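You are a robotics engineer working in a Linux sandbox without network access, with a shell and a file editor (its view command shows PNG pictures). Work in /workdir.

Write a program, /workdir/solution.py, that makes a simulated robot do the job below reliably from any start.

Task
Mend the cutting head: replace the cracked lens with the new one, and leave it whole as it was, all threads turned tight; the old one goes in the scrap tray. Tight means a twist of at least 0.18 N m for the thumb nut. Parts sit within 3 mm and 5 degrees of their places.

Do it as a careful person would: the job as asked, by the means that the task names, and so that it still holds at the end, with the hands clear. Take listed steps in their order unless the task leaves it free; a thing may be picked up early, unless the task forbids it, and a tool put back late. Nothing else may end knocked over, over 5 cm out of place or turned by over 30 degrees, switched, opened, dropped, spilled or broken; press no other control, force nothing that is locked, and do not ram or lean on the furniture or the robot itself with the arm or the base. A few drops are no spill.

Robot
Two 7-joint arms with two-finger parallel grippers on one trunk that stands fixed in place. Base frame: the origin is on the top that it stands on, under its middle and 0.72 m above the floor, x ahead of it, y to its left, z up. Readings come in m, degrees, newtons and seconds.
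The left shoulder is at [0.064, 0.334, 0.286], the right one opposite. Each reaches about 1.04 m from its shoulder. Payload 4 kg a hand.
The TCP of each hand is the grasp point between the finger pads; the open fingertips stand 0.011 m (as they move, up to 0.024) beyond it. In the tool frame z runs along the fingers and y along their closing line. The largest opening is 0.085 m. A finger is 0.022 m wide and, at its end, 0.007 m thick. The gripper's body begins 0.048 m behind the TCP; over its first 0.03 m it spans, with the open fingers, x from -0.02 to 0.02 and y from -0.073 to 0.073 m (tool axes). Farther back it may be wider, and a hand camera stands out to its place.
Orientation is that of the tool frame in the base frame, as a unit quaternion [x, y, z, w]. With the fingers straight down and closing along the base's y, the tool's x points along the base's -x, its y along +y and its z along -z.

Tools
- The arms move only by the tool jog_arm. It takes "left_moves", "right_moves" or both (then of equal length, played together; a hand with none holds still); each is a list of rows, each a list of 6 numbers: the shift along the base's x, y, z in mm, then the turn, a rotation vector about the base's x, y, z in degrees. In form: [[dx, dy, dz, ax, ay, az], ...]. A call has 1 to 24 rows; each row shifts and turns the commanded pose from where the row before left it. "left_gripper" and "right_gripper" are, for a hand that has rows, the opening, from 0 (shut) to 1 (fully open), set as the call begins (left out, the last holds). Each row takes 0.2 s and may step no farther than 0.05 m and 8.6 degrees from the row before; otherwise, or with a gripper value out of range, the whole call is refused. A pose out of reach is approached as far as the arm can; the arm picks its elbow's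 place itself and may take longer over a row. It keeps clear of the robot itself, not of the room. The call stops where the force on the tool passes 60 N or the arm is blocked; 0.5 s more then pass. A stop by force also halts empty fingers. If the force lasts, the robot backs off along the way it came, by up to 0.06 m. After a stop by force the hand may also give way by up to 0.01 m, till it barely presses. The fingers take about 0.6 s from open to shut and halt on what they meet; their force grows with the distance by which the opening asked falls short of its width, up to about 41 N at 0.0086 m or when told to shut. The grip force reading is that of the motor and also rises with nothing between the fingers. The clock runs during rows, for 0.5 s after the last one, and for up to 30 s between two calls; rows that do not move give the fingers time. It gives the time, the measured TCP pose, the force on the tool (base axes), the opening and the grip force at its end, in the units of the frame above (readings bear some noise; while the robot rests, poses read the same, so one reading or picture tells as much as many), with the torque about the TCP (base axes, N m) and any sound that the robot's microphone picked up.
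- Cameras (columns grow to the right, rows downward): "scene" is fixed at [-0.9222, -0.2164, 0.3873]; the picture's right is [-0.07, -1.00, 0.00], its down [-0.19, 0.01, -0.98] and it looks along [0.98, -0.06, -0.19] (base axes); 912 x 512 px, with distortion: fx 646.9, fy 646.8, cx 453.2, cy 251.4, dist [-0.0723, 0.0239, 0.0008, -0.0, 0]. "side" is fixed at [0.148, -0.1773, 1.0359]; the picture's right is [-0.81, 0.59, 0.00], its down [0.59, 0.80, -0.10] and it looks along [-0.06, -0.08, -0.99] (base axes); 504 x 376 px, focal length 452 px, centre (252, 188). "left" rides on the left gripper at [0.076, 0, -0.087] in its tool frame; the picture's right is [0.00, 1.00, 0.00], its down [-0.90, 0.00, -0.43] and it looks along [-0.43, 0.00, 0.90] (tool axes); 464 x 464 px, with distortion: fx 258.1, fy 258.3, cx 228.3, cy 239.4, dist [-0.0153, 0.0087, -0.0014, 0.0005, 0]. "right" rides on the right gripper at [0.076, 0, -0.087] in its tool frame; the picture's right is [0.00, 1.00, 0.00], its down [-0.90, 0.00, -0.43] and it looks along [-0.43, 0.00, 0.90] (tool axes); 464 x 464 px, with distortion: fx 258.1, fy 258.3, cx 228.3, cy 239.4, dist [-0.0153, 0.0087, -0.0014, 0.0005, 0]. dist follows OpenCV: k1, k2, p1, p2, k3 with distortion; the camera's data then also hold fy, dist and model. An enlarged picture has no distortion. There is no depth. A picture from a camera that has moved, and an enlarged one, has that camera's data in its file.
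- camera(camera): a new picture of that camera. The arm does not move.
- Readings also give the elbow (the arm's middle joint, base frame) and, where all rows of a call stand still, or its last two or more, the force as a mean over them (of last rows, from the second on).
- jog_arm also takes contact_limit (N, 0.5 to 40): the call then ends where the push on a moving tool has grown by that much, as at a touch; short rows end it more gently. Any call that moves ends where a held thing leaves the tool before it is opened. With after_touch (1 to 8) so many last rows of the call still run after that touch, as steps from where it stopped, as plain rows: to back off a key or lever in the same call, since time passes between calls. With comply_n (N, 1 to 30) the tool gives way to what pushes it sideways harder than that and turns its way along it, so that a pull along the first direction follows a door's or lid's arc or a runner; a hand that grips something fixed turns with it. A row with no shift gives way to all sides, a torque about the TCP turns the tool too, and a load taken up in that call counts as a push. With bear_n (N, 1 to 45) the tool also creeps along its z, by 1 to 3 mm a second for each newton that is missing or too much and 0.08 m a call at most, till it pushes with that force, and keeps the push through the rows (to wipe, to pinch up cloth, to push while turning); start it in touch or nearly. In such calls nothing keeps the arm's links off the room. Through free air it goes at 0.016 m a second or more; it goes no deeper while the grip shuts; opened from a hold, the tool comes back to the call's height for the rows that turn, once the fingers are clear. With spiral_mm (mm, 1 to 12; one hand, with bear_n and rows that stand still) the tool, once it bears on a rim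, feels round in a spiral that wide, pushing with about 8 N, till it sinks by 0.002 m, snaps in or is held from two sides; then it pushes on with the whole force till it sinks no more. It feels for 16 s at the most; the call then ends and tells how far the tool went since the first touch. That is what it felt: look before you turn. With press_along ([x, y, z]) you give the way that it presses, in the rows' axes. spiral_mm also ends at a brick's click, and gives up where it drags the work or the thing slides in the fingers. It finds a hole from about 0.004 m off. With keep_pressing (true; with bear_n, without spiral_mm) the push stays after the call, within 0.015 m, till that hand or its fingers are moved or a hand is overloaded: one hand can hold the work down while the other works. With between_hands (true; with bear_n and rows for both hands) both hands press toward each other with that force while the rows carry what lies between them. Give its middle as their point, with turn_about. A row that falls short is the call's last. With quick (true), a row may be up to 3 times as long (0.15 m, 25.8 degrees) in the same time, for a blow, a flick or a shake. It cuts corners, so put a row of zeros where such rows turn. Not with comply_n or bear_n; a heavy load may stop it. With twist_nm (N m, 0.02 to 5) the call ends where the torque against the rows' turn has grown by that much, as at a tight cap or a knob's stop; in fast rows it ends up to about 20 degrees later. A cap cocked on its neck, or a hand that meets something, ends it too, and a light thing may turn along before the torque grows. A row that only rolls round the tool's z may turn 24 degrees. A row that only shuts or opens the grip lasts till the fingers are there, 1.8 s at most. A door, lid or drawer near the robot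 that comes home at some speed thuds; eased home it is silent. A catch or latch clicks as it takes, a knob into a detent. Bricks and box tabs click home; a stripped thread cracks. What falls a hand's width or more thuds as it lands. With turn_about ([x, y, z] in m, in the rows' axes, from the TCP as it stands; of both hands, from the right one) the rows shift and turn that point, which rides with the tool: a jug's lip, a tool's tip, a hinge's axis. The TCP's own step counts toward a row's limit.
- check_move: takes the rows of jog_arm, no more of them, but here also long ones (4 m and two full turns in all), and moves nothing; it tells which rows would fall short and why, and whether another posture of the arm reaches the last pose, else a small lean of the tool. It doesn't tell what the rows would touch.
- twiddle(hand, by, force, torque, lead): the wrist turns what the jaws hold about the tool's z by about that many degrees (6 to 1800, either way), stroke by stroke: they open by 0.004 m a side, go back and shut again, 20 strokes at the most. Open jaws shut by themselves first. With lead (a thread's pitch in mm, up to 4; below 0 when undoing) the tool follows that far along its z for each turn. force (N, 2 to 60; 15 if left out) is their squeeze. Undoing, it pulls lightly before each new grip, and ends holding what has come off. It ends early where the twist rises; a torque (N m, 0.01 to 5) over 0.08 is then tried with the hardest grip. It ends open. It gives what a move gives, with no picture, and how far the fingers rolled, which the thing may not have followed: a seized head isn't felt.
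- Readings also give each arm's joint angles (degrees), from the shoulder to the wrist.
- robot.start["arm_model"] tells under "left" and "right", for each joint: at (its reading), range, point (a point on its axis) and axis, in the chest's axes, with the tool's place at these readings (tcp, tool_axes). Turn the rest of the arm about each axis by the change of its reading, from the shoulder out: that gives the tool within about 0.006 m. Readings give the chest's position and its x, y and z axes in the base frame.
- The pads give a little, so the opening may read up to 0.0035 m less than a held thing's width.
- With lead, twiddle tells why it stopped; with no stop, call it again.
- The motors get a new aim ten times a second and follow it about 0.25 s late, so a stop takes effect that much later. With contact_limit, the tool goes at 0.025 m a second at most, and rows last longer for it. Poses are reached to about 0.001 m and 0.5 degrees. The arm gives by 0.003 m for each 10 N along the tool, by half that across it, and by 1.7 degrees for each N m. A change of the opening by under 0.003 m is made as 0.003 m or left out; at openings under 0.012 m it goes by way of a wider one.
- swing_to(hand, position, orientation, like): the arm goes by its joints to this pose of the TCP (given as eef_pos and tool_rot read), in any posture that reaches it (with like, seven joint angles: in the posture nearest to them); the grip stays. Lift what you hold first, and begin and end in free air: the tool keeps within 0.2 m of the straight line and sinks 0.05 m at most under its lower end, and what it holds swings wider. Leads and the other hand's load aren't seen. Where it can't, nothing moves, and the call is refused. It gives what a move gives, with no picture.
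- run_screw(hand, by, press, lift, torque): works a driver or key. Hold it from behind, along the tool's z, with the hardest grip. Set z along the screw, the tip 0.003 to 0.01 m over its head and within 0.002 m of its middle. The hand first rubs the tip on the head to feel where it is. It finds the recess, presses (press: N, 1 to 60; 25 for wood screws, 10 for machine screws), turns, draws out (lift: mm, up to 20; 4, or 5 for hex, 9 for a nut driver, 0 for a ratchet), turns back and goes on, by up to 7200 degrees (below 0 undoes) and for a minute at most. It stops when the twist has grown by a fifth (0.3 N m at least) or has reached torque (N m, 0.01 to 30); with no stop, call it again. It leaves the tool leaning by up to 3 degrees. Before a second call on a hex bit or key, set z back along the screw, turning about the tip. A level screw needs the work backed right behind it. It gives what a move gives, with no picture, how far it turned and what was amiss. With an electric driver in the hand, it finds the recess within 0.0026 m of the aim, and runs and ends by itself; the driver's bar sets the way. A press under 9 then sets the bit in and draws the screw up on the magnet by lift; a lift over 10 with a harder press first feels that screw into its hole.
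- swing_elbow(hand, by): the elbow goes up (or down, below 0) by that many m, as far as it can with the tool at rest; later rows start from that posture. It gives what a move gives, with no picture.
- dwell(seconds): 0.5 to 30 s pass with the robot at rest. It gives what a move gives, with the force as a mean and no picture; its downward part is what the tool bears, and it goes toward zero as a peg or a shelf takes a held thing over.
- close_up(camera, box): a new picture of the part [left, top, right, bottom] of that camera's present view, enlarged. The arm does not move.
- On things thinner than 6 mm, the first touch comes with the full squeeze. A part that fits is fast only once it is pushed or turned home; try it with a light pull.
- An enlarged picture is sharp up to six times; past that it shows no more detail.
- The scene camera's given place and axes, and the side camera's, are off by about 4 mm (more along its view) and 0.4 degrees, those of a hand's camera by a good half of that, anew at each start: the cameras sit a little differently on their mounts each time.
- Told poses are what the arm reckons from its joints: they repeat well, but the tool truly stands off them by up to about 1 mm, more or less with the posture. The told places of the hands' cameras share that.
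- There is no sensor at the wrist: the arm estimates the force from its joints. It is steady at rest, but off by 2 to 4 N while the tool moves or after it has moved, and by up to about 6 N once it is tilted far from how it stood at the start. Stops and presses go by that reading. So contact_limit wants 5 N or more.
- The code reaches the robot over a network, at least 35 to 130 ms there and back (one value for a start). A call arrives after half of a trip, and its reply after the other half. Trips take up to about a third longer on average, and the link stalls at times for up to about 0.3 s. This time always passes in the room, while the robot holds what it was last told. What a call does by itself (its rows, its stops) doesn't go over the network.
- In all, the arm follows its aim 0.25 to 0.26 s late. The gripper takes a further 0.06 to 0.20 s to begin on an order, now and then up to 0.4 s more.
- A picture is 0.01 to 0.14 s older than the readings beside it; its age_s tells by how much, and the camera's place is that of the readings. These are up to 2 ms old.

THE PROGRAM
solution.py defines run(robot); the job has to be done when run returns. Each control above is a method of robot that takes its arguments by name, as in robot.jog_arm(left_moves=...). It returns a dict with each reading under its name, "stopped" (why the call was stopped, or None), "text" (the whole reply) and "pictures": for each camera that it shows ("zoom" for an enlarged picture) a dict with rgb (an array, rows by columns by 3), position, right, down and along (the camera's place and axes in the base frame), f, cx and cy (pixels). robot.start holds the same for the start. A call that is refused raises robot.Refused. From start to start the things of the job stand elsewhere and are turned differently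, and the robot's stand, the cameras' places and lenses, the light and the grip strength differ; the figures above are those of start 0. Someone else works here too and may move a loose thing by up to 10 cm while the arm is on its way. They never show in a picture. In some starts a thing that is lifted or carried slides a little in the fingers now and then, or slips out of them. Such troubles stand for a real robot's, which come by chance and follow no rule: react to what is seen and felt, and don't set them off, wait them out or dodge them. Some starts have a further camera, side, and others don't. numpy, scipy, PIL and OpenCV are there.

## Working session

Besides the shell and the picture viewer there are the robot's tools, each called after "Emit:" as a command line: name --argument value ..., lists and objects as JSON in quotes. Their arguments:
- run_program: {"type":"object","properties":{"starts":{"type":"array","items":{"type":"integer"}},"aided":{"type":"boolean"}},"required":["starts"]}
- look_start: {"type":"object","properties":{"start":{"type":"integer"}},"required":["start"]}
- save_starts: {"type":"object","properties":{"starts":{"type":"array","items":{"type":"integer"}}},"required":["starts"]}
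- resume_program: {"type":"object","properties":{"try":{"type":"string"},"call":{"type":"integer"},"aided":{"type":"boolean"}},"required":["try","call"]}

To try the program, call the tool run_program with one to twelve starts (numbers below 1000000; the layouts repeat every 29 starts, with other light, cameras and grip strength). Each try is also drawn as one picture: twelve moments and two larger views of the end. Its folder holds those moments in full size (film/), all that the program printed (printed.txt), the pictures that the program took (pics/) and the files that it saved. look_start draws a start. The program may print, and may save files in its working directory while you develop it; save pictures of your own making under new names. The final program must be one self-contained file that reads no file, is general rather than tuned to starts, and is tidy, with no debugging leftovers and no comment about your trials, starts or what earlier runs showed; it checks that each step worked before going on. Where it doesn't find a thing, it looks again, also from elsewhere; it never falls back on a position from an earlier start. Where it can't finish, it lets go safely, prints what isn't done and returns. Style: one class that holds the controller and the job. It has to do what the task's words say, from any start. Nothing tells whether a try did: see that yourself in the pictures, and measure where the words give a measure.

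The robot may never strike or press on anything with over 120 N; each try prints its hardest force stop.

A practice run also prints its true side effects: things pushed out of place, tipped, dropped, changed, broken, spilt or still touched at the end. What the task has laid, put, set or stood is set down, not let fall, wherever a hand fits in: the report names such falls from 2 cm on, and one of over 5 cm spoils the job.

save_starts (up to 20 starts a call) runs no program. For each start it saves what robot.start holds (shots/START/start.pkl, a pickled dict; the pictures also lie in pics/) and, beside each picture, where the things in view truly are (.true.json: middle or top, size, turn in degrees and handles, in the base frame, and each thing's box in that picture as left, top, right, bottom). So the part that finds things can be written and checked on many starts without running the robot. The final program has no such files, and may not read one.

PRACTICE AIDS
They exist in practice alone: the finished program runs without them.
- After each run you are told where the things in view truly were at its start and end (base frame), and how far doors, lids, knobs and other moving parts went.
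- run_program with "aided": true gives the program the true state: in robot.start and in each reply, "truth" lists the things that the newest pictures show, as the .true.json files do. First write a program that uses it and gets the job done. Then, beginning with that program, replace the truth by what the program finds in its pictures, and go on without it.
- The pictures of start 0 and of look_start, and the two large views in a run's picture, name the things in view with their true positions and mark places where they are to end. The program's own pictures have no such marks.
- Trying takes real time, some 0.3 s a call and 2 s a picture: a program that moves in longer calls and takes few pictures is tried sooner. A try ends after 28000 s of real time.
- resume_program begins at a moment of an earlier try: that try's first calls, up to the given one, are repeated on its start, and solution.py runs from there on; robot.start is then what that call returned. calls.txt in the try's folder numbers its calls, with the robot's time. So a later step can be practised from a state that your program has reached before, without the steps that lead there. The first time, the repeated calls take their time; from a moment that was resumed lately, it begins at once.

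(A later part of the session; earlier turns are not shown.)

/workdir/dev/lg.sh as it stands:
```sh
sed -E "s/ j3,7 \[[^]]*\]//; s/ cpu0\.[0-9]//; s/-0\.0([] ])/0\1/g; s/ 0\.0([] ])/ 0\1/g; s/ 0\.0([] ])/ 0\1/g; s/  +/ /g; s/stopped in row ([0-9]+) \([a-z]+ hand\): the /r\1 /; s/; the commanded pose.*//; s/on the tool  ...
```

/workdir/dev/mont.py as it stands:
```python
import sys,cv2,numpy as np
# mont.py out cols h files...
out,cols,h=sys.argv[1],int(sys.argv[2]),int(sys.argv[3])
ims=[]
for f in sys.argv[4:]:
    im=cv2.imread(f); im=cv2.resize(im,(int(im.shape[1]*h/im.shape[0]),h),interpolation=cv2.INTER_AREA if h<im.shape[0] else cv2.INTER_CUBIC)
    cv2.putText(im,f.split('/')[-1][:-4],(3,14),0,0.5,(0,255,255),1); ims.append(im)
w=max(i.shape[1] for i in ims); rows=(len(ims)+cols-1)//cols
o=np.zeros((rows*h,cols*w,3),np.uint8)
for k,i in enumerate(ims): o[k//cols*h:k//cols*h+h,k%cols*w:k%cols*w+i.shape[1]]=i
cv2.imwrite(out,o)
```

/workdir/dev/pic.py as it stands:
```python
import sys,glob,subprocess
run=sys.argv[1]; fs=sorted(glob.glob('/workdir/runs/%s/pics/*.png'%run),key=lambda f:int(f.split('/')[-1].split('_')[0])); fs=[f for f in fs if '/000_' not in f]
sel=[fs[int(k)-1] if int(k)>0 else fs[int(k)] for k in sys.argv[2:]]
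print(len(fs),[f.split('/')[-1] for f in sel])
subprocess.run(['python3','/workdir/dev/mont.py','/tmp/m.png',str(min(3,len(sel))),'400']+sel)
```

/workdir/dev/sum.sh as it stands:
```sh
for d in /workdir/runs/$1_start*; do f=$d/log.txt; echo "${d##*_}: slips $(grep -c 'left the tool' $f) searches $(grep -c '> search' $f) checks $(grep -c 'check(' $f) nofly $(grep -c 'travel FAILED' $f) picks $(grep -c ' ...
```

Emit:
run_program --starts '[163,164,165,166,167,168,169,170,171,172,173,156]' --aided true

```text
start 163: the program ran to its end; ended at 944 s after 763 calls; force stops 0; side effects: none; picture: runs/029_start163/film.png
truly, at the start (base frame, m): new lens middle [0.258, -0.326, 0.006], turned -134.0 degrees; spacer plate middle [0.177, -0.276, 0.053], turned -45.0 degrees; window cell middle [0.177, -0.276, 0.064], turned -45.0 degrees; nozzle block middle [0.177, -0.276, 0.086], turned -45.0 degrees; thumb nut middle [0.153, -0.252, 0.101], turned -45.0 degrees; thumb nut middle [0.201, -0.3, 0.101], turned -45.0 degrees; cracked lens middle [0.177, -0.276, 0.042], turned -45.0 degrees; scrap top [0.352, -0.437, 0.004], turned -19.0 degrees; leaflet middle [0.359, -0.055, 0.133], turned -56.0 degrees; scrap tray middle [0.352, -0.437, 0.015], turned -19.0 degrees
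truly, at the end (base frame, m): new lens middle [0.177, -0.276, 0.042], turned 135.0 degrees; spacer plate middle [0.177, -0.276, 0.053], turned -45.0 degrees; window cell middle [0.177, -0.276, 0.064], turned -45.0 degrees; nozzle block middle [0.177, -0.276, 0.086], turned -45.0 degrees; thumb nut middle [0.153, -0.252, 0.101], turned -86.0 degrees; thumb nut middle [0.201, -0.3, 0.101], turned -137.0 degrees; cracked lens middle [0.355, -0.436, 0.01], turned 132.0 degrees; scrap top [0.352, -0.437, 0.004], turned -19.0 degrees; leaflet middle [0.359, -0.055, 0.133], turned -56.0 degrees
The cutting head is mended.

start 164: the program ran to its end; ended at 981 s after 780 calls; force stops 0; side effects: none; picture: runs/029_start164/film.png
truly, at the start (base frame, m): new lens middle [0.236, -0.2, 0.006], turned -46.0 degrees; spacer plate middle [0.177, -0.276, 0.053], turned -45.0 degrees; window cell middle [0.177, -0.276, 0.064], turned -45.0 degrees; nozzle block middle [0.177, -0.276, 0.086], turned -45.0 degrees; thumb nut middle [0.153, -0.252, 0.101], turned -45.0 degrees; thumb nut middle [0.201, -0.3, 0.101], turned -45.0 degrees; cracked lens middle [0.177, -0.276, 0.042], turned -45.0 degrees; scrap top [0.305, -0.471, 0.004], turned -56.0 degrees; leaflet middle [0.304, -0.004, 0.133], turned -61.0 degrees; scrap tray middle [0.305, -0.471, 0.015], turned -56.0 degrees
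truly, at the end (base frame, m): new lens middle [0.177, -0.276, 0.042], turned -45.0 degrees; spacer plate middle [0.177, -0.276, 0.053], turned -45.0 degrees; window cell middle [0.177, -0.276, 0.064], turned -45.0 degrees; nozzle block middle [0.177, -0.276, 0.086], turned -45.0 degrees; thumb nut middle [0.153, -0.252, 0.101], turned -114.0 degrees; thumb nut middle [0.201, -0.3, 0.101], turned -76.0 degrees; cracked lens middle [0.307, -0.47, 0.01], turned 124.0 degrees; scrap top [0.305, -0.471, 0.004], turned -56.0 degrees; leaflet middle [0.304, -0.004, 0.133], turned -61.0 degrees
The cutting head is mended.

start 165: the program ran to its end; ended at 893 s after 621 calls; force stops 0; side effects: none; picture: runs/029_start165/film.png
truly, at the start (base frame, m): new lens middle [0.172, 0.205, 0.006], turned -77.0 degrees; spacer plate middle [0.22, 0.32, 0.053], turned 90.0 degrees; window cell middle [0.22, 0.32, 0.064], turned 90.0 degrees; nozzle block middle [0.22, 0.32, 0.086], turned 90.0 degrees; thumb nut middle [0.22, 0.286, 0.101], turned 90.0 degrees; thumb nut middle [0.22, 0.354, 0.101], turned 90.0 degrees; cracked lens middle [0.22, 0.32, 0.042], turned 90.0 degrees; scrap top [0.332, 0.526, 0.004], turned 84.0 degrees; scrap tray middle [0.332, 0.526, 0.015], turned 84.0 degrees; red lead middle [0.32, -0.168, 0.003]; purple lead middle [0.24, -0.168, 0.003]; blue lead middle [0.16, -0.168, 0.003]; red plug middle [0.341, -0.276, 0.006], turned 180.0 degrees; red plug middle [0.299, -0.276, 0.006], turned 180.0 degrees; purple plug middle [0.261, -0.279, 0.006], turned 180.0 degrees; purple plug middle [0.219, -0.279, 0.006], turned 180.0 degrees
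truly, at the end (base frame, m): new lens middle [0.221, 0.32, 0.042], turned -90.0 degrees; spacer plate middle [0.22, 0.321, 0.053], turned 90.0 degrees; window cell middle [0.22, 0.32, 0.064], turned 90.0 degrees; nozzle block middle [0.221, 0.32, 0.086], turned 90.0 degrees; thumb nut middle [0.22, 0.286, 0.101], turned 111.0 degrees; thumb nut middle [0.22, 0.354, 0.101], turned 166.0 degrees; cracked lens middle [0.33, 0.511, 0.01], turned 70.0 degrees; scrap top [0.332, 0.526, 0.004], turned 84.0 degrees; leaflet middle [-0.145, 0.421, 0.133], turned 78.0 degrees; red plug middle [0.341, -0.276, 0.006], turned 180.0 degrees; red plug middle [0.299, -0.276, 0.006], turned 180.0 degrees; purple plug middle [0.261, -0.279, 0.006], turned 180.0 degrees; red lead middle [0.32, -0.168, 0.003]; purple plug middle [0.219, -0.279, 0.006], turned 180.0 degrees; purple lead middle [0.24, -0.168, 0.003]; blue plug middle [0.181, -0.278, 0.007], turned 180.0 degrees
The cutting head is mended.

start 166: the program ran to its end; ended at 936 s after 760 calls; force stops 0; side effects: none; picture: runs/029_start166/film.png
truly, at the start (base frame, m): new lens middle [0.127, -0.109, 0.006], turned 36.0 degrees; spacer plate middle [0.177, -0.276, 0.053], turned -45.0 degrees; window cell middle [0.177, -0.276, 0.064], turned -45.0 degrees; nozzle block middle [0.177, -0.276, 0.086], turned -45.0 degrees; thumb nut middle [0.153, -0.252, 0.101], turned -45.0 degrees; thumb nut middle [0.201, -0.3, 0.101], turned -45.0 degrees; cracked lens middle [0.177, -0.276, 0.042], turned -45.0 degrees; scrap top [0.288, -0.456, 0.004], turned -28.0 degrees; leaflet middle [0.335, 0.039, 0.133], turned -61.0 degrees; scrap tray middle [0.288, -0.456, 0.015], turned -28.0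 degrees
truly, at the end (base frame, m): new lens middle [0.177, -0.276, 0.042], turned 135.0 degrees; spacer plate middle [0.177, -0.276, 0.053], turned -45.0 degrees; window cell middle [0.177, -0.276, 0.064], turned -45.0 degrees; nozzle block middle [0.177, -0.275, 0.086], turned -45.0 degrees; thumb nut middle [0.153, -0.252, 0.101], turned -97.0 degrees; thumb nut middle [0.201, -0.3, 0.101], turned -141.0 degrees; cracked lens middle [0.275, -0.45, 0.01], turned 123.0 degrees; scrap top [0.288, -0.456, 0.004], turned -28.0 degrees; leaflet middle [0.335, 0.039, 0.133], turned -61.0 degrees
The cutting head is mended.

start 167: the program ran to its end; ended at 919 s after 744 calls; force stops 0; side effects: none; picture: runs/029_start167/film.png
truly, at the start (base frame, m): new lens middle [0.061, -0.179, 0.006], turned 99.0 degrees; spacer plate middle [0.177, -0.276, 0.053], turned -45.0 degrees; window cell middle [0.177, -0.276, 0.064], turned -45.0 degrees; nozzle block middle [0.177, -0.276, 0.086], turned -45.0 degrees; thumb nut middle [0.153, -0.252, 0.101], turned -45.0 degrees; thumb nut middle [0.201, -0.3, 0.101], turned -45.0 degrees; cracked lens middle [0.177, -0.276, 0.042], turned -45.0 degrees; scrap top [0.291, -0.432, 0.004], turned -31.0 degrees; leaflet middle [0.47, -0.122, 0.133], turned -60.0 degrees; scrap tray middle [0.291, -0.432, 0.015], turned -31.0 degrees
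truly, at the end (base frame, m): new lens middle [0.177, -0.276, 0.042], turned 135.0 degrees; spacer plate middle [0.177, -0.276, 0.053], turned -45.0 degrees; window cell middle [0.177, -0.276, 0.064], turned -45.0 degrees; nozzle block middle [0.177, -0.276, 0.086], turned -45.0 degrees; thumb nut middle [0.153, -0.252, 0.101], turned -88.0 degrees; thumb nut middle [0.201, -0.3, 0.101], turned -136.0 degrees; cracked lens middle [0.28, -0.424, 0.01], turned -60.0 degrees; scrap top [0.291, -0.432, 0.004], turned -31.0 degrees
The cutting head is mended.

start 168: the program ran to its end; ended at 760 s after 564 calls; force stops 0; side effects: none; picture: runs/029_start168/film.png
truly, at the start (base frame, m): new lens middle [0.028, -0.138, 0.006], turned 119.0 degrees; spacer plate middle [0.177, -0.276, 0.053], turned -45.0 degrees; window cell middle [0.177, -0.276, 0.064], turned -45.0 degrees; nozzle block middle [0.177, -0.276, 0.086], turned -45.0 degrees; thumb nut middle [0.153, -0.252, 0.101], turned -45.0 degrees; thumb nut middle [0.201, -0.3, 0.101], turned -45.0 degrees; cracked lens middle [0.177, -0.276, 0.042], turned -45.0 degrees; scrap top [0.251, -0.462, 0.004], turned -21.0 degrees; leaflet middle [0.412, -0.114, 0.133], turned -66.0 degrees; scrap tray middle [0.251, -0.462, 0.015], turned -21.0 degrees
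truly, at the end (base frame, m): new lens middle [0.028, -0.138, 0.006], turned 119.0 degrees; spacer plate middle [0.177, -0.276, 0.053], turned -45.0 degrees; window cell middle [0.176, -0.276, 0.064], turned -45.0 degrees; nozzle block middle [0.322, -0.343, 0.013], turned 160.0 degrees; thumb nut middle [0.25, -0.2, 0.018], turned -178.0 degrees; thumb nut middle [0.188, -0.151, 0.018], turned -147.0 degrees; cracked lens middle [0.177, -0.276, 0.042], turned -45.0 degrees; scrap top [0.251, -0.462, 0.004], turned -21.0 degrees; leaflet middle [0.412, -0.114, 0.133], turned -66.0 degrees
Not done: the new lens is not on the head; the nozzle block is not on the head; the first thumb nut is not on the head; the second thumb nut is not on the head; the first thumb nut is not tightened; the second thumb nut is not tightened; the cracked lens is not in the scrap tray.

start 169: the program ran to its end; ended at 928 s after 768 calls; force stops 0; side effects: none; picture: runs/029_start169/film.png
truly, at the start (base frame, m): new lens middle [0.03, -0.104, 0.006], turned 134.0 degrees; spacer plate middle [0.177, -0.276, 0.053], turned -45.0 degrees; window cell middle [0.177, -0.276, 0.064], turned -45.0 degrees; nozzle block middle [0.177, -0.276, 0.086], turned -45.0 degrees; thumb nut middle [0.153, -0.252, 0.101], turned -45.0 degrees; thumb nut middle [0.201, -0.3, 0.101], turned -45.0 degrees; cracked lens middle [0.177, -0.276, 0.042], turned -45.0 degrees; scrap top [0.252, -0.472, 0.004], turned -67.0 degrees; leaflet middle [0.388, -0.096, 0.133], turned -49.0 degrees; scrap tray middle [0.252, -0.472, 0.015], turned -67.0 degrees
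truly, at the end (base frame, m): new lens middle [0.177, -0.276, 0.042], turned 135.0 degrees; spacer plate middle [0.177, -0.276, 0.053], turned -45.0 degrees; window cell middle [0.177, -0.276, 0.064], turned -45.0 degrees; nozzle block middle [0.176, -0.276, 0.086], turned -45.0 degrees; thumb nut middle [0.153, -0.252, 0.101], turned -113.0 degrees; thumb nut middle [0.201, -0.3, 0.101], turned -114.0 degrees; cracked lens middle [0.252, -0.472, 0.01], turned 82.0 degrees; scrap top [0.252, -0.472, 0.004], turned -67.0 degrees
The cutting head is mended.

start 170: the program ran to its end; ended at 991 s after 825 calls; force stops 0; side effects: none; picture: runs/029_start170/film.png
truly, at the start (base frame, m): new lens middle [0.236, -0.164, 0.006], turned -167.0 degrees; spacer plate middle [0.177, -0.276, 0.053], turned -45.0 degrees; window cell middle [0.177, -0.276, 0.064], turned -45.0 degrees; nozzle block middle [0.177, -0.276, 0.086], turned -45.0 degrees; thumb nut middle [0.153, -0.252, 0.101], turned -45.0 degrees; thumb nut middle [0.201, -0.3, 0.101], turned -45.0 degrees; cracked lens middle [0.177, -0.276, 0.042], turned -45.0 degrees; scrap top [0.211, -0.453, 0.004], turned -59.0 degrees; leaflet middle [0.429, -0.042, 0.133], turned -31.0 degrees; scrap tray middle [0.211, -0.453, 0.015], turned -59.0 degrees
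truly, at the end (base frame, m): new lens middle [0.177, -0.276, 0.042], turned 135.0 degrees; spacer plate middle [0.177, -0.276, 0.053], turned -45.0 degrees; window cell middle [0.177, -0.276, 0.064], turned -45.0 degrees; nozzle block middle [0.177, -0.276, 0.086], turned -45.0 degrees; thumb nut middle [0.153, -0.252, 0.101], turned -109.0 degrees; thumb nut middle [0.201, -0.3, 0.101], turned 68.0 degrees; cracked lens middle [0.206, -0.443, 0.01], turned -90.0 degrees; scrap top [0.211, -0.453, 0.004], turned -59.0 degrees; leaflet middle [0.429, -0.042, 0.133], turned -31.0 degrees
The cutting head is mended.

start 171: the program ran to its end; ended at 984 s after 810 calls; force stops 0; side effects: none; picture: runs/029_start171/film.png
truly, at the start (base frame, m): new lens middle [0.15, -0.128, 0.006], turned -54.0 degrees; spacer plate middle [0.177, -0.276, 0.053], turned -45.0 degrees; window cell middle [0.177, -0.276, 0.064], turned -45.0 degrees; nozzle block middle [0.177, -0.276, 0.086], turned -45.0 degrees; thumb nut middle [0.153, -0.252, 0.101], turned -45.0 degrees; thumb nut middle [0.201, -0.3, 0.101], turned -45.0 degrees; cracked lens middle [0.177, -0.276, 0.042], turned -45.0 degrees; scrap top [0.212, -0.446, 0.004], turned -54.0 degrees; leaflet middle [0.3, 0.003, 0.133], turned -38.0 degrees; scrap tray middle [0.212, -0.446, 0.015], turned -54.0 degrees
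truly, at the end (base frame, m): new lens middle [0.177, -0.276, 0.042], turned -45.0 degrees; spacer plate middle [0.177, -0.276, 0.053], turned -45.0 degrees; window cell middle [0.177, -0.276, 0.064], turned -45.0 degrees; nozzle block middle [0.177, -0.276, 0.086], turned -45.0 degrees; thumb nut middle [0.153, -0.252, 0.101], turned -94.0 degrees; thumb nut middle [0.201, -0.3, 0.101], turned -31.0 degrees; cracked lens middle [0.205, -0.435, 0.01], turned -83.0 degrees; scrap top [0.212, -0.446, 0.004], turned -54.0 degrees; leaflet middle [0.299, 0.0, 0.133], turned -38.0 degrees
The cutting head is mended.

start 172: the program ran to its end; ended at 970 s after 751 calls; force stops 0; side effects: none; picture: runs/029_start172/film.png
truly, at the start (base frame, m): new lens middle [0.052, -0.16, 0.006], turned 37.0 degrees; spacer plate middle [0.177, -0.276, 0.053], turned -45.0 degrees; window cell middle [0.177, -0.276, 0.064], turned -45.0 degrees; nozzle block middle [0.177, -0.276, 0.086], turned -45.0 degrees; thumb nut middle [0.153, -0.252, 0.101], turned -45.0 degrees; thumb nut middle [0.201, -0.3, 0.101], turned -45.0 degrees; cracked lens middle [0.177, -0.276, 0.042], turned -45.0 degrees; scrap top [0.271, -0.498, 0.004], turned -54.0 degrees; leaflet middle [0.491, -0.108, 0.133], turned -28.0 degrees; scrap tray middle [0.271, -0.498, 0.015], turned -54.0 degrees
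truly, at the end (base frame, m): new lens middle [0.177, -0.276, 0.042], turned 135.0 degrees; spacer plate middle [0.177, -0.276, 0.053], turned -45.0 degrees; window cell middle [0.177, -0.276, 0.064], turned -45.0 degrees; nozzle block middle [0.177, -0.276, 0.086], turned -45.0 degrees; thumb nut middle [0.153, -0.252, 0.101], turned -94.0 degrees; thumb nut middle [0.201, -0.3, 0.101], turned -136.0 degrees; cracked lens middle [0.27, -0.492, 0.01], turned 112.0 degrees; scrap top [0.271, -0.498, 0.004], turned -54.0 degrees
The cutting head is mended.

start 173: the program ran to its end; ended at 1136 s after 846 calls; force stops 0; side effects: none; picture: runs/029_start173/film.png
truly, at the start (base frame, m): new lens middle [0.339, 0.228, 0.006], turned 4.0 degrees; spacer plate middle [0.22, 0.37, 0.053], turned 90.0 degrees; window cell middle [0.22, 0.37, 0.064], turned 90.0 degrees; nozzle block middle [0.22, 0.37, 0.086], turned 90.0 degrees; thumb nut middle [0.22, 0.336, 0.101], turned 90.0 degrees; thumb nut middle [0.22, 0.404, 0.101], turned 90.0 degrees; cracked lens middle [0.22, 0.37, 0.042], turned 90.0 degrees; scrap top [0.106, 0.533, 0.004], turned 62.0 degrees; red lead middle [0.32, -0.118, 0.003]; purple lead middle [0.24, -0.118, 0.003]; blue lead middle [0.16, -0.118, 0.003]; red plug middle [0.341, -0.226, 0.006], turned 180.0 degrees; red plug middle [0.299, -0.226, 0.006], turned 180.0 degrees; purple plug middle [0.261, -0.229, 0.006], turned 180.0 degrees; purple plug middle [0.219, -0.229, 0.006], turned 180.0 degrees; blue plug middle [0.181, -0.228, 0.007], turned 180.0 degrees
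truly, at the end (base frame, m): new lens middle [0.22, 0.371, 0.042], turned 90.0 degrees; spacer plate middle [0.22, 0.37, 0.053], turned 90.0 degrees; window cell middle [0.22, 0.371, 0.064], turned 90.0 degrees; nozzle block middle [0.22, 0.371, 0.086], turned 90.0 degrees; thumb nut middle [0.22, 0.336, 0.101], turned 107.0 degrees; thumb nut middle [0.22, 0.404, 0.101], turned 71.0 degrees; cracked lens middle [0.109, 0.532, 0.01], turned 32.0 degrees; scrap top [0.106, 0.533, 0.004], turned 62.0 degrees; leaflet middle [-0.127, 0.356, 0.133], turned 89.0 degrees; red plug middle [0.341, -0.226, 0.006], turned 180.0 degrees; red plug middle [0.299, -0.226, 0.006], turned 180.0 degrees; purple plug middle [0.261, -0.229, 0.006], turned 180.0 degrees; purple plug middle [0.219, -0.229, 0.006], turned 180.0 degrees; red lead middle [0.32, -0.118, 0.003]; blue plug middle [0.181, -0.228, 0.007], turned 180.0 degrees; purple lead middle [0.24, -0.118, 0.003]
The cutting head is mended.

start 156: the program ran to its end; ended at 974 s after 790 calls; force stops 0; side effects: none; picture: runs/029_start156/film.png
truly, at the start (base frame, m): new lens middle [0.046, -0.147, 0.006], turned -174.0 degrees; spacer plate middle [0.177, -0.276, 0.053], turned -45.0 degrees; window cell middle [0.177, -0.276, 0.064], turned -45.0 degrees; nozzle block middle [0.177, -0.276, 0.086], turned -45.0 degrees; thumb nut middle [0.153, -0.252, 0.101], turned -45.0 degrees; thumb nut middle [0.201, -0.3, 0.101], turned -45.0 degrees; cracked lens middle [0.177, -0.276, 0.042], turned -45.0 degrees; scrap top [0.361, -0.354, 0.004], turned -75.0 degrees; leaflet middle [0.385, -0.026, 0.133], turned -39.0 degrees; scrap tray middle [0.361, -0.354, 0.015], turned -75.0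 degrees
truly, at the end (base frame, m): new lens middle [0.177, -0.276, 0.042], turned -45.0 degrees; spacer plate middle [0.177, -0.276, 0.053], turned -45.0 degrees; window cell middle [0.178, -0.276, 0.064], turned -45.0 degrees; nozzle block middle [0.177, -0.276, 0.086], turned -45.0 degrees; thumb nut middle [0.153, -0.252, 0.101], turned -94.0 degrees; thumb nut middle [0.201, -0.3, 0.101], turned -137.0 degrees; cracked lens middle [0.36, -0.353, 0.01], turned -75.0 degrees; scrap top [0.361, -0.354, 0.004], turned -75.0 degrees; leaflet middle [0.385, -0.026, 0.133], turned -39.0 degrees
The cutting head is mended.
```

```bash
cd /workdir; sh dev/sum.sh 029; sh dev/lg.sh runs/029_start168/log.txt | grep -v "turn<\|grip<\|regrip" | sed -n '/approach nozzle/,$p' | grep -v "q0.00\|q-0" | head -70 | cut -c1-160
```

```text
start156: slips 2 searches 3 checks 1 nofly 0 picks 15 spiral 0 swings 1 
start163: slips 0 searches 1 checks 2 nofly 2 picks 13 spiral 0 swings 1 
start164: slips 0 searches 0 checks 1 nofly 1 picks 12 spiral 0 swings 1 
start165: slips 2 searches 2 checks 0 nofly 0 picks 16 spiral 0 swings 1 
start166: slips 0 searches 0 checks 1 nofly 1 picks 12 spiral 0 swings 1 
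start167: slips 0 searches 0 checks 0 nofly 0 picks 12 spiral 0 swings 1 
start168: slips 1 searches 12 checks 0 nofly 0 picks 14 spiral 0 swings 3 Stopped: the nozzle block would not go to the bench.
start169: slips 0 searches 0 checks 3 nofly 1 picks 12 spiral 0 swings 1 
start170: slips 2 searches 3 checks 0 nofly 0 picks 15 spiral 0 swings 1 
start171: slips 0 searches 1 checks 1 nofly 2 picks 15 spiral 0 swings 1 
start172: slips 0 searches 0 checks 1 nofly 1 picks 12 spiral 0 swings 1 
start173: slips 0 searches 0 checks 1 nofly 1 picks 17 spiral 0 swings 5 
 > approach nozzle block -> bench via bench grasp [0.0 0 26.5 0 0 0]
#287 374s l glide<align [176.8 -275.7 136.7 -44.7 -0.1 0] F [-0.3 0.1 -1.1] T-0.02 w44.3 
#288 376s l lower<pick [176.7 -275.3 96.1 -44.7 -0.2 0.1] F [0.7 -0.6 0.5] T0.09 w44.3 
#290 380s l rise<pick [176.6 -275.1 136.8 -44.7 0.2 -0.1] F [0.4 0.4 -4.0] T-0.05 w35.3 
 > pick nozzle block True
#292 381s l follow<travel [247.4 -339.6 135.9 -44.7 0.3 -0.1] F [-0.7 -0.6 0.7] T0.05 w0.0 STOP r6 held thing left the tool
 > put nozzle block bench now None
 > locate p19 nozzle block [327.0 -329.8 22.9 -20.0 0 126.4] q0.88 TRUE [322 -343] z-11 yaw160 tilt126
 > search nozzle block cpu1.4
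#297 390s l follow<travel [339.5 239.8 399.2 -9.9 -0.1 -0.1] F [-1.1 -1.3 0.3] T0.04 w44.0 
#298 394s l swing<take_turn [38.9 741.8 367.9 72.2 1.1 -0.5] F [1.1 0.3 0.1] T0.00 w44.0 
#299 400s r swing<take_turn [339.7 -239.7 399.4 9.9 0 0] F [0.4 -0.6 2.9] T0.02 w85.3 
#302 405s r follow<travel [347.9 -361.4 96.0 -19.8 0.2 36.5] F [2.4 0.9 1.9] T0.06 w43.7 
 > approach nozzle block -> bench via bench grasp [30.0 27.5 7.0 0 0 -90.0]
 > pick nozzle block False
#311 418s r follow<travel [327.9 -369.8 200.0 75.3 -0.3 0] F [0.1 -3.1 1.1] T0.07 w43.7 
#321 433s r follow<travel [286.2 -329.7 199.5 0.2 0 -0.5] F [0.7 -1.6 2.6] T-0.09 w43.7 
 > locate p36 nozzle block [323.2 -351.0 0 160.0 0 0] q0.12 TRUE [322 -343] z-11 yaw160 tilt126
 > locate p36 nozzle block [330.6 -331.8 22.9 -20.0 0 126.4] q0.90 TRUE [322 -343] z-11 yaw160 tilt126
 > search nozzle block cpu20.0
#325 437s r follow<travel [351.6 -363.1 95.4 -20.2 0.1 36.6] F [1.7 0.1 1.4] T0.29 w43.7 
 > approach nozzle block -> bench via bench grasp [30.0 27.5 7.0 0 0 -90.0]
 > pick nozzle block False
#334 451s r follow<travel [330.4 -371.9 199.7 74.7 0.3 0.1] F [-0.5 -2.0 1.0] T0.10 w43.7 
#344 465s r follow<travel [290.2 -331.6 199.6 -0.5 -0.2 -0.1] F [1.6 -0.6 1.4] T0.05 w43.7 
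 > locate p53 nozzle block [320.9 -351.3 0 160.2 0 0] q0.09 TRUE [322 -343] z-11 yaw160 tilt126
 > locate p53 nozzle block [330.8 -331.7 22.9 -19.9 0 126.4] q0.79 TRUE [322 -343] z-11 yaw160 tilt126
 > search nozzle block cpu20.0
#348 470s r follow<travel [352.0 -363.1 95.4 -19.9 -0.1 36.6] F [2.0 0.8 2.1] T0.16 w43.7 
 > approach nozzle block -> bench via bench grasp [30.0 27.5 7.0 0 0 -90.0]
 > pick nozzle block False
#357 483s r follow<travel [330.6 -371.6 198.9 74.7 0 0] F [0.7 -0.1 1.9] T-0.03 w43.7 
#367 496s r follow<travel [289.3 -331.4 199.9 -0.2 -0.1 -0.2] F [-0.4 -1.8 2.3] T0.09 w43.7 
 > locate p70 nozzle block [323.3 -351.0 0 160.1 0 0] q0.12 TRUE [322 -343] z-11 yaw160 tilt126
 > locate p70 nozzle block [331.0 -331.8 22.9 -19.9 0 126.4] q0.82 TRUE [322 -343] z-11 yaw160 tilt126
 > search nozzle block cpu18.5
#371 501s r follow<travel [351.8 -363.8 96.3 -20.0 0.3 36.6] F [2.9 0.3 3.1] T0.19 w43.7 
 > approach nozzle block -> bench via bench grasp [30.0 27.5 7.0 0 0 -90.0]
 > pick nozzle block False
#380 513s r follow<travel [330.9 -371.2 199.8 74.8 0 0.2] F [1.3 -1.0 1.6] T0.07 w43.7 
#390 527s r follow<travel [289.7 -331.3 200.5 -0.6 -0.1 -0.2] F [-0.5 -1.2 2.4] T-0.16 w43.7 
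#398 537s r follow<travel [291.6 -291.7 200.2 -75.3 0.1 -0.2] F [-0.2 -0.8 1.4] T-0.08 w43.7 
 > locate p93 nozzle block [327.4 -331.6 22.9 -19.7 0 126.4] q0.93 TRUE [322 -343] z-11 yaw160 tilt126
 > search nozzle block cpu24.6
#402 543s r follow<travel [347.3 -363.0 95.1 -19.6 -0.3 36.6] F [3.0 -0.2 1.6] T0.29 w43.7 
 > approach nozzle block -> bench via bench grasp [30.0 27.5 7.0 0 0 -90.0]
 > pick nozzle block False
 > locate p96 nozzle block [326.6 -334.2 22.9 -19.6 0 126.4] q0.40 TRUE [322 -343] z-11 yaw160 tilt126
#411 556s r follow<travel [328.3 -370.9 200.3 74.3 0.1 -0.2] F [1.7 -0.3 2.4] T-0.12 w43.7 
#421 569s r follow<travel [287.1 -331.7 200.1 0 -0.1 -0.2] F [1.7 -2.3 1.4] T-0.09 w43.7 
 > locate p110 nozzle block [323.1 -350.9 0 160.0 0 0] q0.11 TRUE [322 -343] z-11 yaw160 tilt126
 > locate p110 nozzle block [330.6 -331.7 22.9 -19.9 0 126.4] q0.82 TRUE [322 -343] z-11 yaw160 tilt126
 > search nozzle block cpu18.1
#425 573s r follow<travel [351.6 -362.9 96.3 -20.1 0.1 36.6] F [1.0 -0.3 2.3] T0.10 w43.7 
 > approach nozzle block -> bench via bench grasp [30.0 27.5 7.0 0 0 -90.0]
 > pick nozzle block False
#434 586s r follow<travel [330.7 -371.9 200.1 74.7 0.2 0.3] F [-0.2 -2.2 0.7] T-0.13 w43.7 
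#444 599s r follow<travel [289.6 -331.1 199.9 -0.2 0 -0.2] F [0.4 -1.0 3.3] T0.04 w43.7 
 > locate p127 nozzle block [323.2 -350.9 0 160.0 0 0] q0.13 TRUE [322 -343] z-11 yaw160 tilt126
 > locate p127 nozzle block [330.9 -331.8 22.9 -19.9 0 126.4] q0.86 TRUE [322 -343] z-11 yaw160 tilt126
 > search nozzle block cpu17.3
#448 603s r follow<travel [351.8 -362.7 96.1 -20.1 0 36.5] F [1.2 0.8 3.5] T0.08 w43.7 
 > approach nozzle block -> bench via bench grasp [30.0 27.5 7.0 0 0 -90.0]
 > pick nozzle block False
#457 615s r follow<travel [331.2 -371.8 199.7 74.6 0 0] F [-0.4 -2.6 2.5] T-0.22 w43.7 
#467 629s r follow<travel [290.0 -331.8 200.2 -0.5 -0.1 -0.3] F [-0.3 -0.4 2.2] T-0.05 w43.7 
 > locate p144 nozzle block [323.2 -350.9 0 160.1 0 0] q0.11 TRUE [322 -343] z-11 yaw160 tilt126
 > locate p144 nozzle block [330.9 -331.9 22.9 -19.9 0 126.4] q0.90 TRUE [322 -343] z-11 yaw160 tilt126
 > search nozzle block cpu17.7
#471 633s r follow<travel [352.2 -363.0 95.7 -19.4 0.1 36.8] F [0.9 -1.5 2.5] T0.11 w43.7 
```

```bash
cd /workdir; sh dev/lg.sh runs/029_start171/log.txt | grep "> [asp]\|STOP\|FAILED\|swing\|follow" | cut -c1-130 | tail -62
```

```text
#321 406s l follow<travel [487.4 -224.6 81.3 -74.5 0 0] F [-0.8 -1.0 -1.7] T-0.01 w35.6 
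 > put spacer plate bench now bench
#329 417s l follow<travel [175.8 -274.0 138.0 -44.9 -6.1 0.2] F [0.2 -0.4 -0.6] T0.04 w44.3 
 > approach cracked lens -> tray via tray grasp [-1.7 0 27.6 0 -6.0 0]
 > pick cracked lens True
#335 430s l follow<travel [206.6 -428.2 90.8 -83.7 -12.1 0.2] F [-0.5 1.7 -1.6] T-0.11 w35.6 
#338 430s l follow<travel [202.4 -431.3 91.4 -83.1 -11.9 -0.1] F [0.1 1.4 -2.8] T-0.18 w35.6 
#344 436s l lower<set_down [203.6 -430.6 35.6 -83.6 -11.8 -0.1] F [-0.3 0.9 1.8] T0.03 w35.6 STOP r12 force 
 > put cracked lens tray now tray
#350 443s l follow<travel [152.5 -129.2 81.1 -53.7 -0.4 0.1] F [0.1 0.5 0.3] T0.05 w44.3 
 > approach new lens -> head via head grasp [0.0 0 26.5 0 0 0]
 > pick new lens True
#357 453s l follow<travel [176.0 -275.0 135.3 -44.7 0.3 -0.1] F [-1.6 0.5 -0.7] T-0.13 w35.6 
 > put new lens head now head
#366 466s l follow<travel [486.4 -225.8 81.3 -74.5 0 -0.2] F [1.3 -0.9 -0.9] T-0.08 w44.3 
 > approach spacer plate -> head via head grasp [0.0 0 26.5 0 0 0]
 > pick spacer plate True
#374 478s l follow<travel [175.0 -275.3 136.8 -44.9 0.2 0.3] F [1.6 0 -2.1] T-0.13 w35.3 
 > put spacer plate head now head
#385 491s l follow<travel [386.9 -288.0 81.1 -74.2 0.3 -0.1] F [0.5 -1.0 -1.1] T0.06 w44.3 
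 > approach window cell -> head via head grasp [0.0 0 26.5 0 0 0]
 > pick window cell True
#391 500s l follow<travel [175.7 -274.6 136.9 -45.0 -0.1 0.1] F [-0.3 -1.4 -2.0] T-0.02 w35.6 
 > put window cell head now head
#405 514s l follow<travel [61.6 -150.3 81.7 -74.7 -0.2 0.1] F [-0.5 0.8 -1.6] T-0.07 w44.3 
 > approach nozzle block -> head via head grasp [0.0 0 26.5 0 0 0]
 > pick nozzle block True
#414 526s l follow<travel [174.9 -275.2 136.6 -44.7 -0.3 -0.2] F [0.9 0.3 -2.6] T-0.03 w35.6 
 > put nozzle block head now head
#425 537s l follow<travel [249.7 -200.3 99.6 -80.0 0.2 -0.1] F [0.9 -0.7 -1.4] T-0.05 w44.6 
 > approach first thumb nut -> head via head grasp [0.0 0 44.8 0 0 0]
 > pick first thumb nut True
#434 550s l follow<travel [151.7 -251.1 154.7 26.5 0 -0.1] F [0.5 -0.8 -1.4] T-0.10 w25.6 
 > screw True idle -0.05
 > put first thumb nut head now head
#627 737s l follow<travel [299.0 -276.0 99.1 -60.2 -0.1 0.1] F [-1.2 -0.9 0.8] T-0.08 w44.3 
 > approach second thumb nut -> head via head grasp [0.0 0 44.8 0 0 0]
 > pick second thumb nut False
#642 754s l follow<travel [259.1 -276.4 199.8 6.8 -0.1 -0.1] F [1.6 -0.3 -2.0] T0.02 w44.3 
 > search second thumb nut cpu5.7
#646 759s l follow<travel [322.6 -202.2 87.0 -68.3 3.4 19.3] F [2.5 -1.7 -0.2] T0.05 w44.3 
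 > approach second thumb nut -> head via bench grasp [-17.9 0 35.3 0 -70.0 0]
 > pick second thumb nut True
#654 771s l follow<travel [129.7 -153.2 85.0 -164.5 20.1 -0.1] F [1.9 -1.1 -1.3] T-0.06 w25.6 
 > put second thumb nut bench now astray
#663 787s l follow<travel [75.6 -175.4 86.0 -25.8 -30.2 0.1] F [1.3 -1.2 1.1] T-0.03 w44.3 
#664 790s l follow<travel [125.0 -155.8 81.5 14.9 -44.8 0.1] F [1.5 -0.8 -0.9] T-0.10 w44.3 
 > approach second thumb nut -> head via bench grasp [13.4 0 42.2 0 45.0 0]
 > pick second thumb nut True
#672 803s l follow<travel [197.6 -147.4 96.0 -44.7 45.0 0] F [-1.0 -0.1 -3.6] T-0.15 w25.6 
 > travel FAILED [99.5 -153.6 97.2 -164.6 45.0 0]
 > travel FAILED [99.5 -141.1 97.2 -164.6 45.0 0]
#680 815s l follow<travel [122.0 -121.9 97.5 -44.5 45.2 0.2] F [0.4 -0.3 -3.1] T-0.01 w25.6 hardest press of base, trunk or arm so
 > put second thumb nut bench now bench cpu1.1
#688 825s l follow<travel [118.9 -120.2 99.5 -80.3 0.1 0.1] F [1.8 -0.4 -0.3] T-0.04 w44.3 hardest press of base, trunk or arm so 
 > approach second thumb nut -> head via head grasp [0.0 0 44.8 0 0 0]
 > pick second thumb nut True
#696 837s l follow<travel [200.2 -298.6 155.2 -32.8 -0.3 0] F [0.4 -0.6 -1.4] T-0.09 w25.9 hardest press of base, trunk or arm so 
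 > screw True idle -0.05
 > put second thumb nut head now head
#804 977s l follow<travel [170.7 -326.0 199.6 -18.8 0 0] F [1.1 0.7 -1.7] T-0.10 w44.3 hardest press of base, trunk or arm so far:
#810 984s l follow<travel [339.2 241.3 398.6 -10.3 0.2 -0.2] F [0.3 -1.2 0] T-0.01 w44.3 hardest press of base, trunk or arm so fa
```

```bash
cd /workdir; grep -n "^#6[2-4][0-9]\|^#67[0-9]\|^#680" -A2 runs/029_start171/log.txt | grep -v "^--" | cut -d: -f2- | cut -c1-260 | grep -v "pic " | tail -52; grep -l "hardest press" runs/0[12]*/log.txt; python3 dev/pic.py 029_start168 18 19 20 21 35 36
```

```text
#620 730s l turn<screw [151.4 -251.8 129.9 38.3 -0.1 -0.0] F [2.3 0.1 -0.5] T0.14 w25.9 j3,7 [30 -103]  
#621 730s l turn<screw [151.4 -251.8 129.8 30.5 -0.1 -0.0] F [2.4 -0.2 -1.5] T0.25 w25.6 j3,7 [28 -96]  
#622 731s l turn<screw [151.1 -251.8 129.8 23.2 -0.1 0.1] F [1.1 0.0 -0.8] T0.48 w25.9 j3,7 [27 -90]  
546-   > screw True idle -0.05 cpu0.4
#623 732s l grip<release [151.9 -251.5 129.8 22.3 -0.0 0.1] F [0.9 -0.1 -0.9] T-0.02 w44.3 j3,7 [26 -89]  
#624 734s l rise<leave [151.9 -251.2 155.9 22.4 -0.0 -0.0] F [0.4 0.3 -1.6] T-0.17 w44.3 j3,7 [27 -90]  
550-   > fit p40 first thumb nut [152.3 -251.6 84.2 26.5 -0.0 0.0] q0.90 d[0.6 -0.4 0.2 -0.0 -0.0 0.0] TRUE [153 -252] z84 yaw-94 tilt0 cpu0.0
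551-   > put first thumb nut head now head cpu0.5
#627 737s l follow<travel [299.0 -276.0 99.1 -60.2 -0.1 0.1] F [-1.2 -0.9 0.8] T-0.08 w44.3 j3,7 [8 -5]  
553-   > approach second thumb nut -> head via head grasp [0.0 0.0 44.8 0.0 -0.0 0.0] cpu0.0
555-   > locate p41 second thumb nut [299.8 -276.0 0.0 -60.0 -0.0 0.0] q0.98 TRUE [301 -276] z0 yaw-146 tilt0 cpu0.0
#629 738s l glide<align [298.9 -275.7 100.2 -60.0 -0.2 0.1] F [-1.1 -0.8 0.3] T-0.10 w44.3 j3,7 [8 -5]  
#630 739s l glide<align [300.3 -276.2 100.1 -60.0 -0.1 0.1] F [-1.1 -0.9 -0.1] T-0.15 w44.3 j3,7 [8 -5]  
#631 740s l glide<align [300.2 -276.3 100.2 -60.0 -0.2 0.1] F [-1.0 -0.9 -0.1] T-0.16 w44.3 j3,7 [8 -5]  
#632 742s l lower<pick [299.7 -275.9 43.7 -60.0 0.3 0.1] F [0.0 -0.8 -0.1] T-0.09 w44.3 j3,7 [7 -5]  
#633 744s l grip<take_hold [299.9 -276.0 44.7 -60.0 0.2 -0.3] F [0.2 -0.5 -1.1] T-0.14 w0.0 j3,7 [7 -4]  
#634 745s l grip<release [299.9 -276.0 44.7 -60.0 0.2 -0.3] F [0.2 -0.4 -1.1] T-0.13 w44.3 j3,7 [7 -4]  
#635 747s l rise<pick [299.9 -275.7 99.8 -60.0 0.2 -0.3] F [0.6 0.1 -2.3] T0.00 w44.3 j3,7 [7 -5]  
564-   > locate p42 second thumb nut [299.8 -276.0 0.0 -60.0 -0.0 0.0] q0.00 TRUE [327 -190] z-8 yaw142 tilt75 cpu0.1
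565-   > pick second thumb nut False cpu0.2
568-   > locate p44 second thumb nut [323.2 -173.6 6.2 -80.6 74.5 0.0] q0.51 TRUE [327 -190] z-8 yaw142 tilt75 cpu1.4
570-   > locate p45 second thumb nut [193.3 -324.3 14.2 32.8 74.5 0.0] q0.32 TRUE [153 -252] z84 yaw-94 tilt0 cpu1.4
572-   > locate p46 second thumb nut [183.9 -281.2 27.7 -100.2 90.0 0.0] q0.00 TRUE [153 -252] z84 yaw-94 tilt0 cpu1.4
#642 754s l follow<travel [259.1 -276.4 199.8 6.8 -0.1 -0.1] F [1.6 -0.3 -2.0] T0.02 w44.3 j3,7 [23 -70]  
576-   > locate p48 second thumb nut [320.7 -172.5 6.2 -75.1 74.5 0.0] q1.00 TRUE [327 -190] z-8 yaw142 tilt75 cpu1.1
577-   > search second thumb nut cpu5.7
#646 759s l follow<travel [322.6 -202.2 87.0 -68.3 3.4 19.3] F [2.5 -1.7 -0.2] T0.05 w44.3 j3,7 [14 -6]  
579-   > approach second thumb nut -> head via bench grasp [-17.9 0.0 35.3 0.0 -70.0 0.0] cpu0.6
581-   > locate p49 second thumb nut [321.0 -173.6 6.2 -21.7 64.9 51.0] q0.98 TRUE [327 -190] z-8 yaw142 tilt75 cpu0.0
#648 760s l glide<align [323.3 -203.2 86.6 -68.7 3.4 19.3] F [2.1 -1.4 0.0] T0.11 w44.3 j3,7 [14 -6]  
#649 761s l glide<align [322.2 -203.7 86.3 -68.7 3.4 19.3] F [2.6 -1.3 0.0] T0.08 w44.3 j3,7 [14 -6]  
584-#650 764s l lower<pick [322.7 -203.5 31.2 -68.6 3.5 19.4] F [1.8 -1.6 -0.6] T0.05 w44.3 j3,7 [15 -7]  
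585-#651 765s l grip<take_hold [322.7 -203.6 31.2 -68.7 3.5 19.4] F [1.8 -1.6 -0.5] T0.09 w25.6 j3,7 [15 -7]  
#670 798s l rise<pick [125.4 -154.9 81.9 14.9 -45.2 0.2] F [1.9 -0.9 -1.4] T-0.02 w25.6 j3,7 [-16 -149]  
608-   > pick second thumb nut True cpu0.1
#672 803s l follow<travel [197.6 -147.4 96.0 -44.7 45.0 -0.0] F [-1.0 -0.1 -3.6] T-0.15 w25.6 j3,7 [-55 -42]  
#673 804s l glide<align [197.7 -147.5 97.1 -44.5 44.9 0.1] F [-0.6 0.2 -4.0] T-0.10 w25.6 j3,7 [-55 -42]  
#674 805s l glide<align [197.2 -146.5 97.9 -44.5 44.9 0.1] F [-0.1 0.2 -3.9] T-0.03 w25.6 j3,7 [-55 -42]  
#675 806s l glide<align [197.1 -146.3 96.6 -44.5 44.9 0.1] F [0.2 0.4 -3.7] T0.05 w25.6 j3,7 [-55 -42]  
#676 808s l lower<set_down [198.2 -151.2 50.2 -45.3 44.2 -0.6] F [0.9 -0.2 -1.4] T-0.11 w25.6 j3,7 [-53 -39]  the left upper arm leant on something, up to 53 N hardest press of base, trunk or arm so far: 58 N
#677 811s l rise<leave [196.8 -146.8 97.5 -44.9 45.2 -0.5] F [1.8 0.5 -3.0] T0.07 w25.6 j3,7 [-55 -42]  the left upper arm leant on something, up to 53 N hardest press of base, trunk or arm so far: 58 N
#678 813s l raise_elbow<travel [196.4 -146.7 97.3 -45.0 45.3 -0.5] F [0.8 0.8 -3.1] T-0.07 w25.6 j3,7 [-18 -28]  left hand out of reach, approached as far as the arm can: row 1 hardest press of base, trunk or arm so far: 58 N
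616-   > travel FAILED [99.5 -153.6 97.2 -164.6 45.0 0.0] cpu0.3
617-   > travel FAILED [99.5 -141.1 97.2 -164.6 45.0 0.0] cpu0.4
#680 815s l follow<travel [122.0 -121.9 97.5 -44.5 45.2 0.2] F [0.4 -0.3 -3.1] T-0.01 w25.6 j3,7 [-20 -32]  hardest press of base, trunk or arm so far: 58 N
620-   > fit p52 second thumb nut [105.0 -104.6 51.9 -44.6 0.2 0.1] q0.66 d[-10.6 0.2 -3.4 -0.0 -0.0 -0.0] TRUE [113 -112] z56 yaw-56 tilt0 cpu0.0
runs/015_start26/log.txt
runs/029_start171/log.txt
210 ['333_left.png', '335_zoom.png', '344_zoom.png', '345_right.png', '364_right.png', '365_zoom.png']
```

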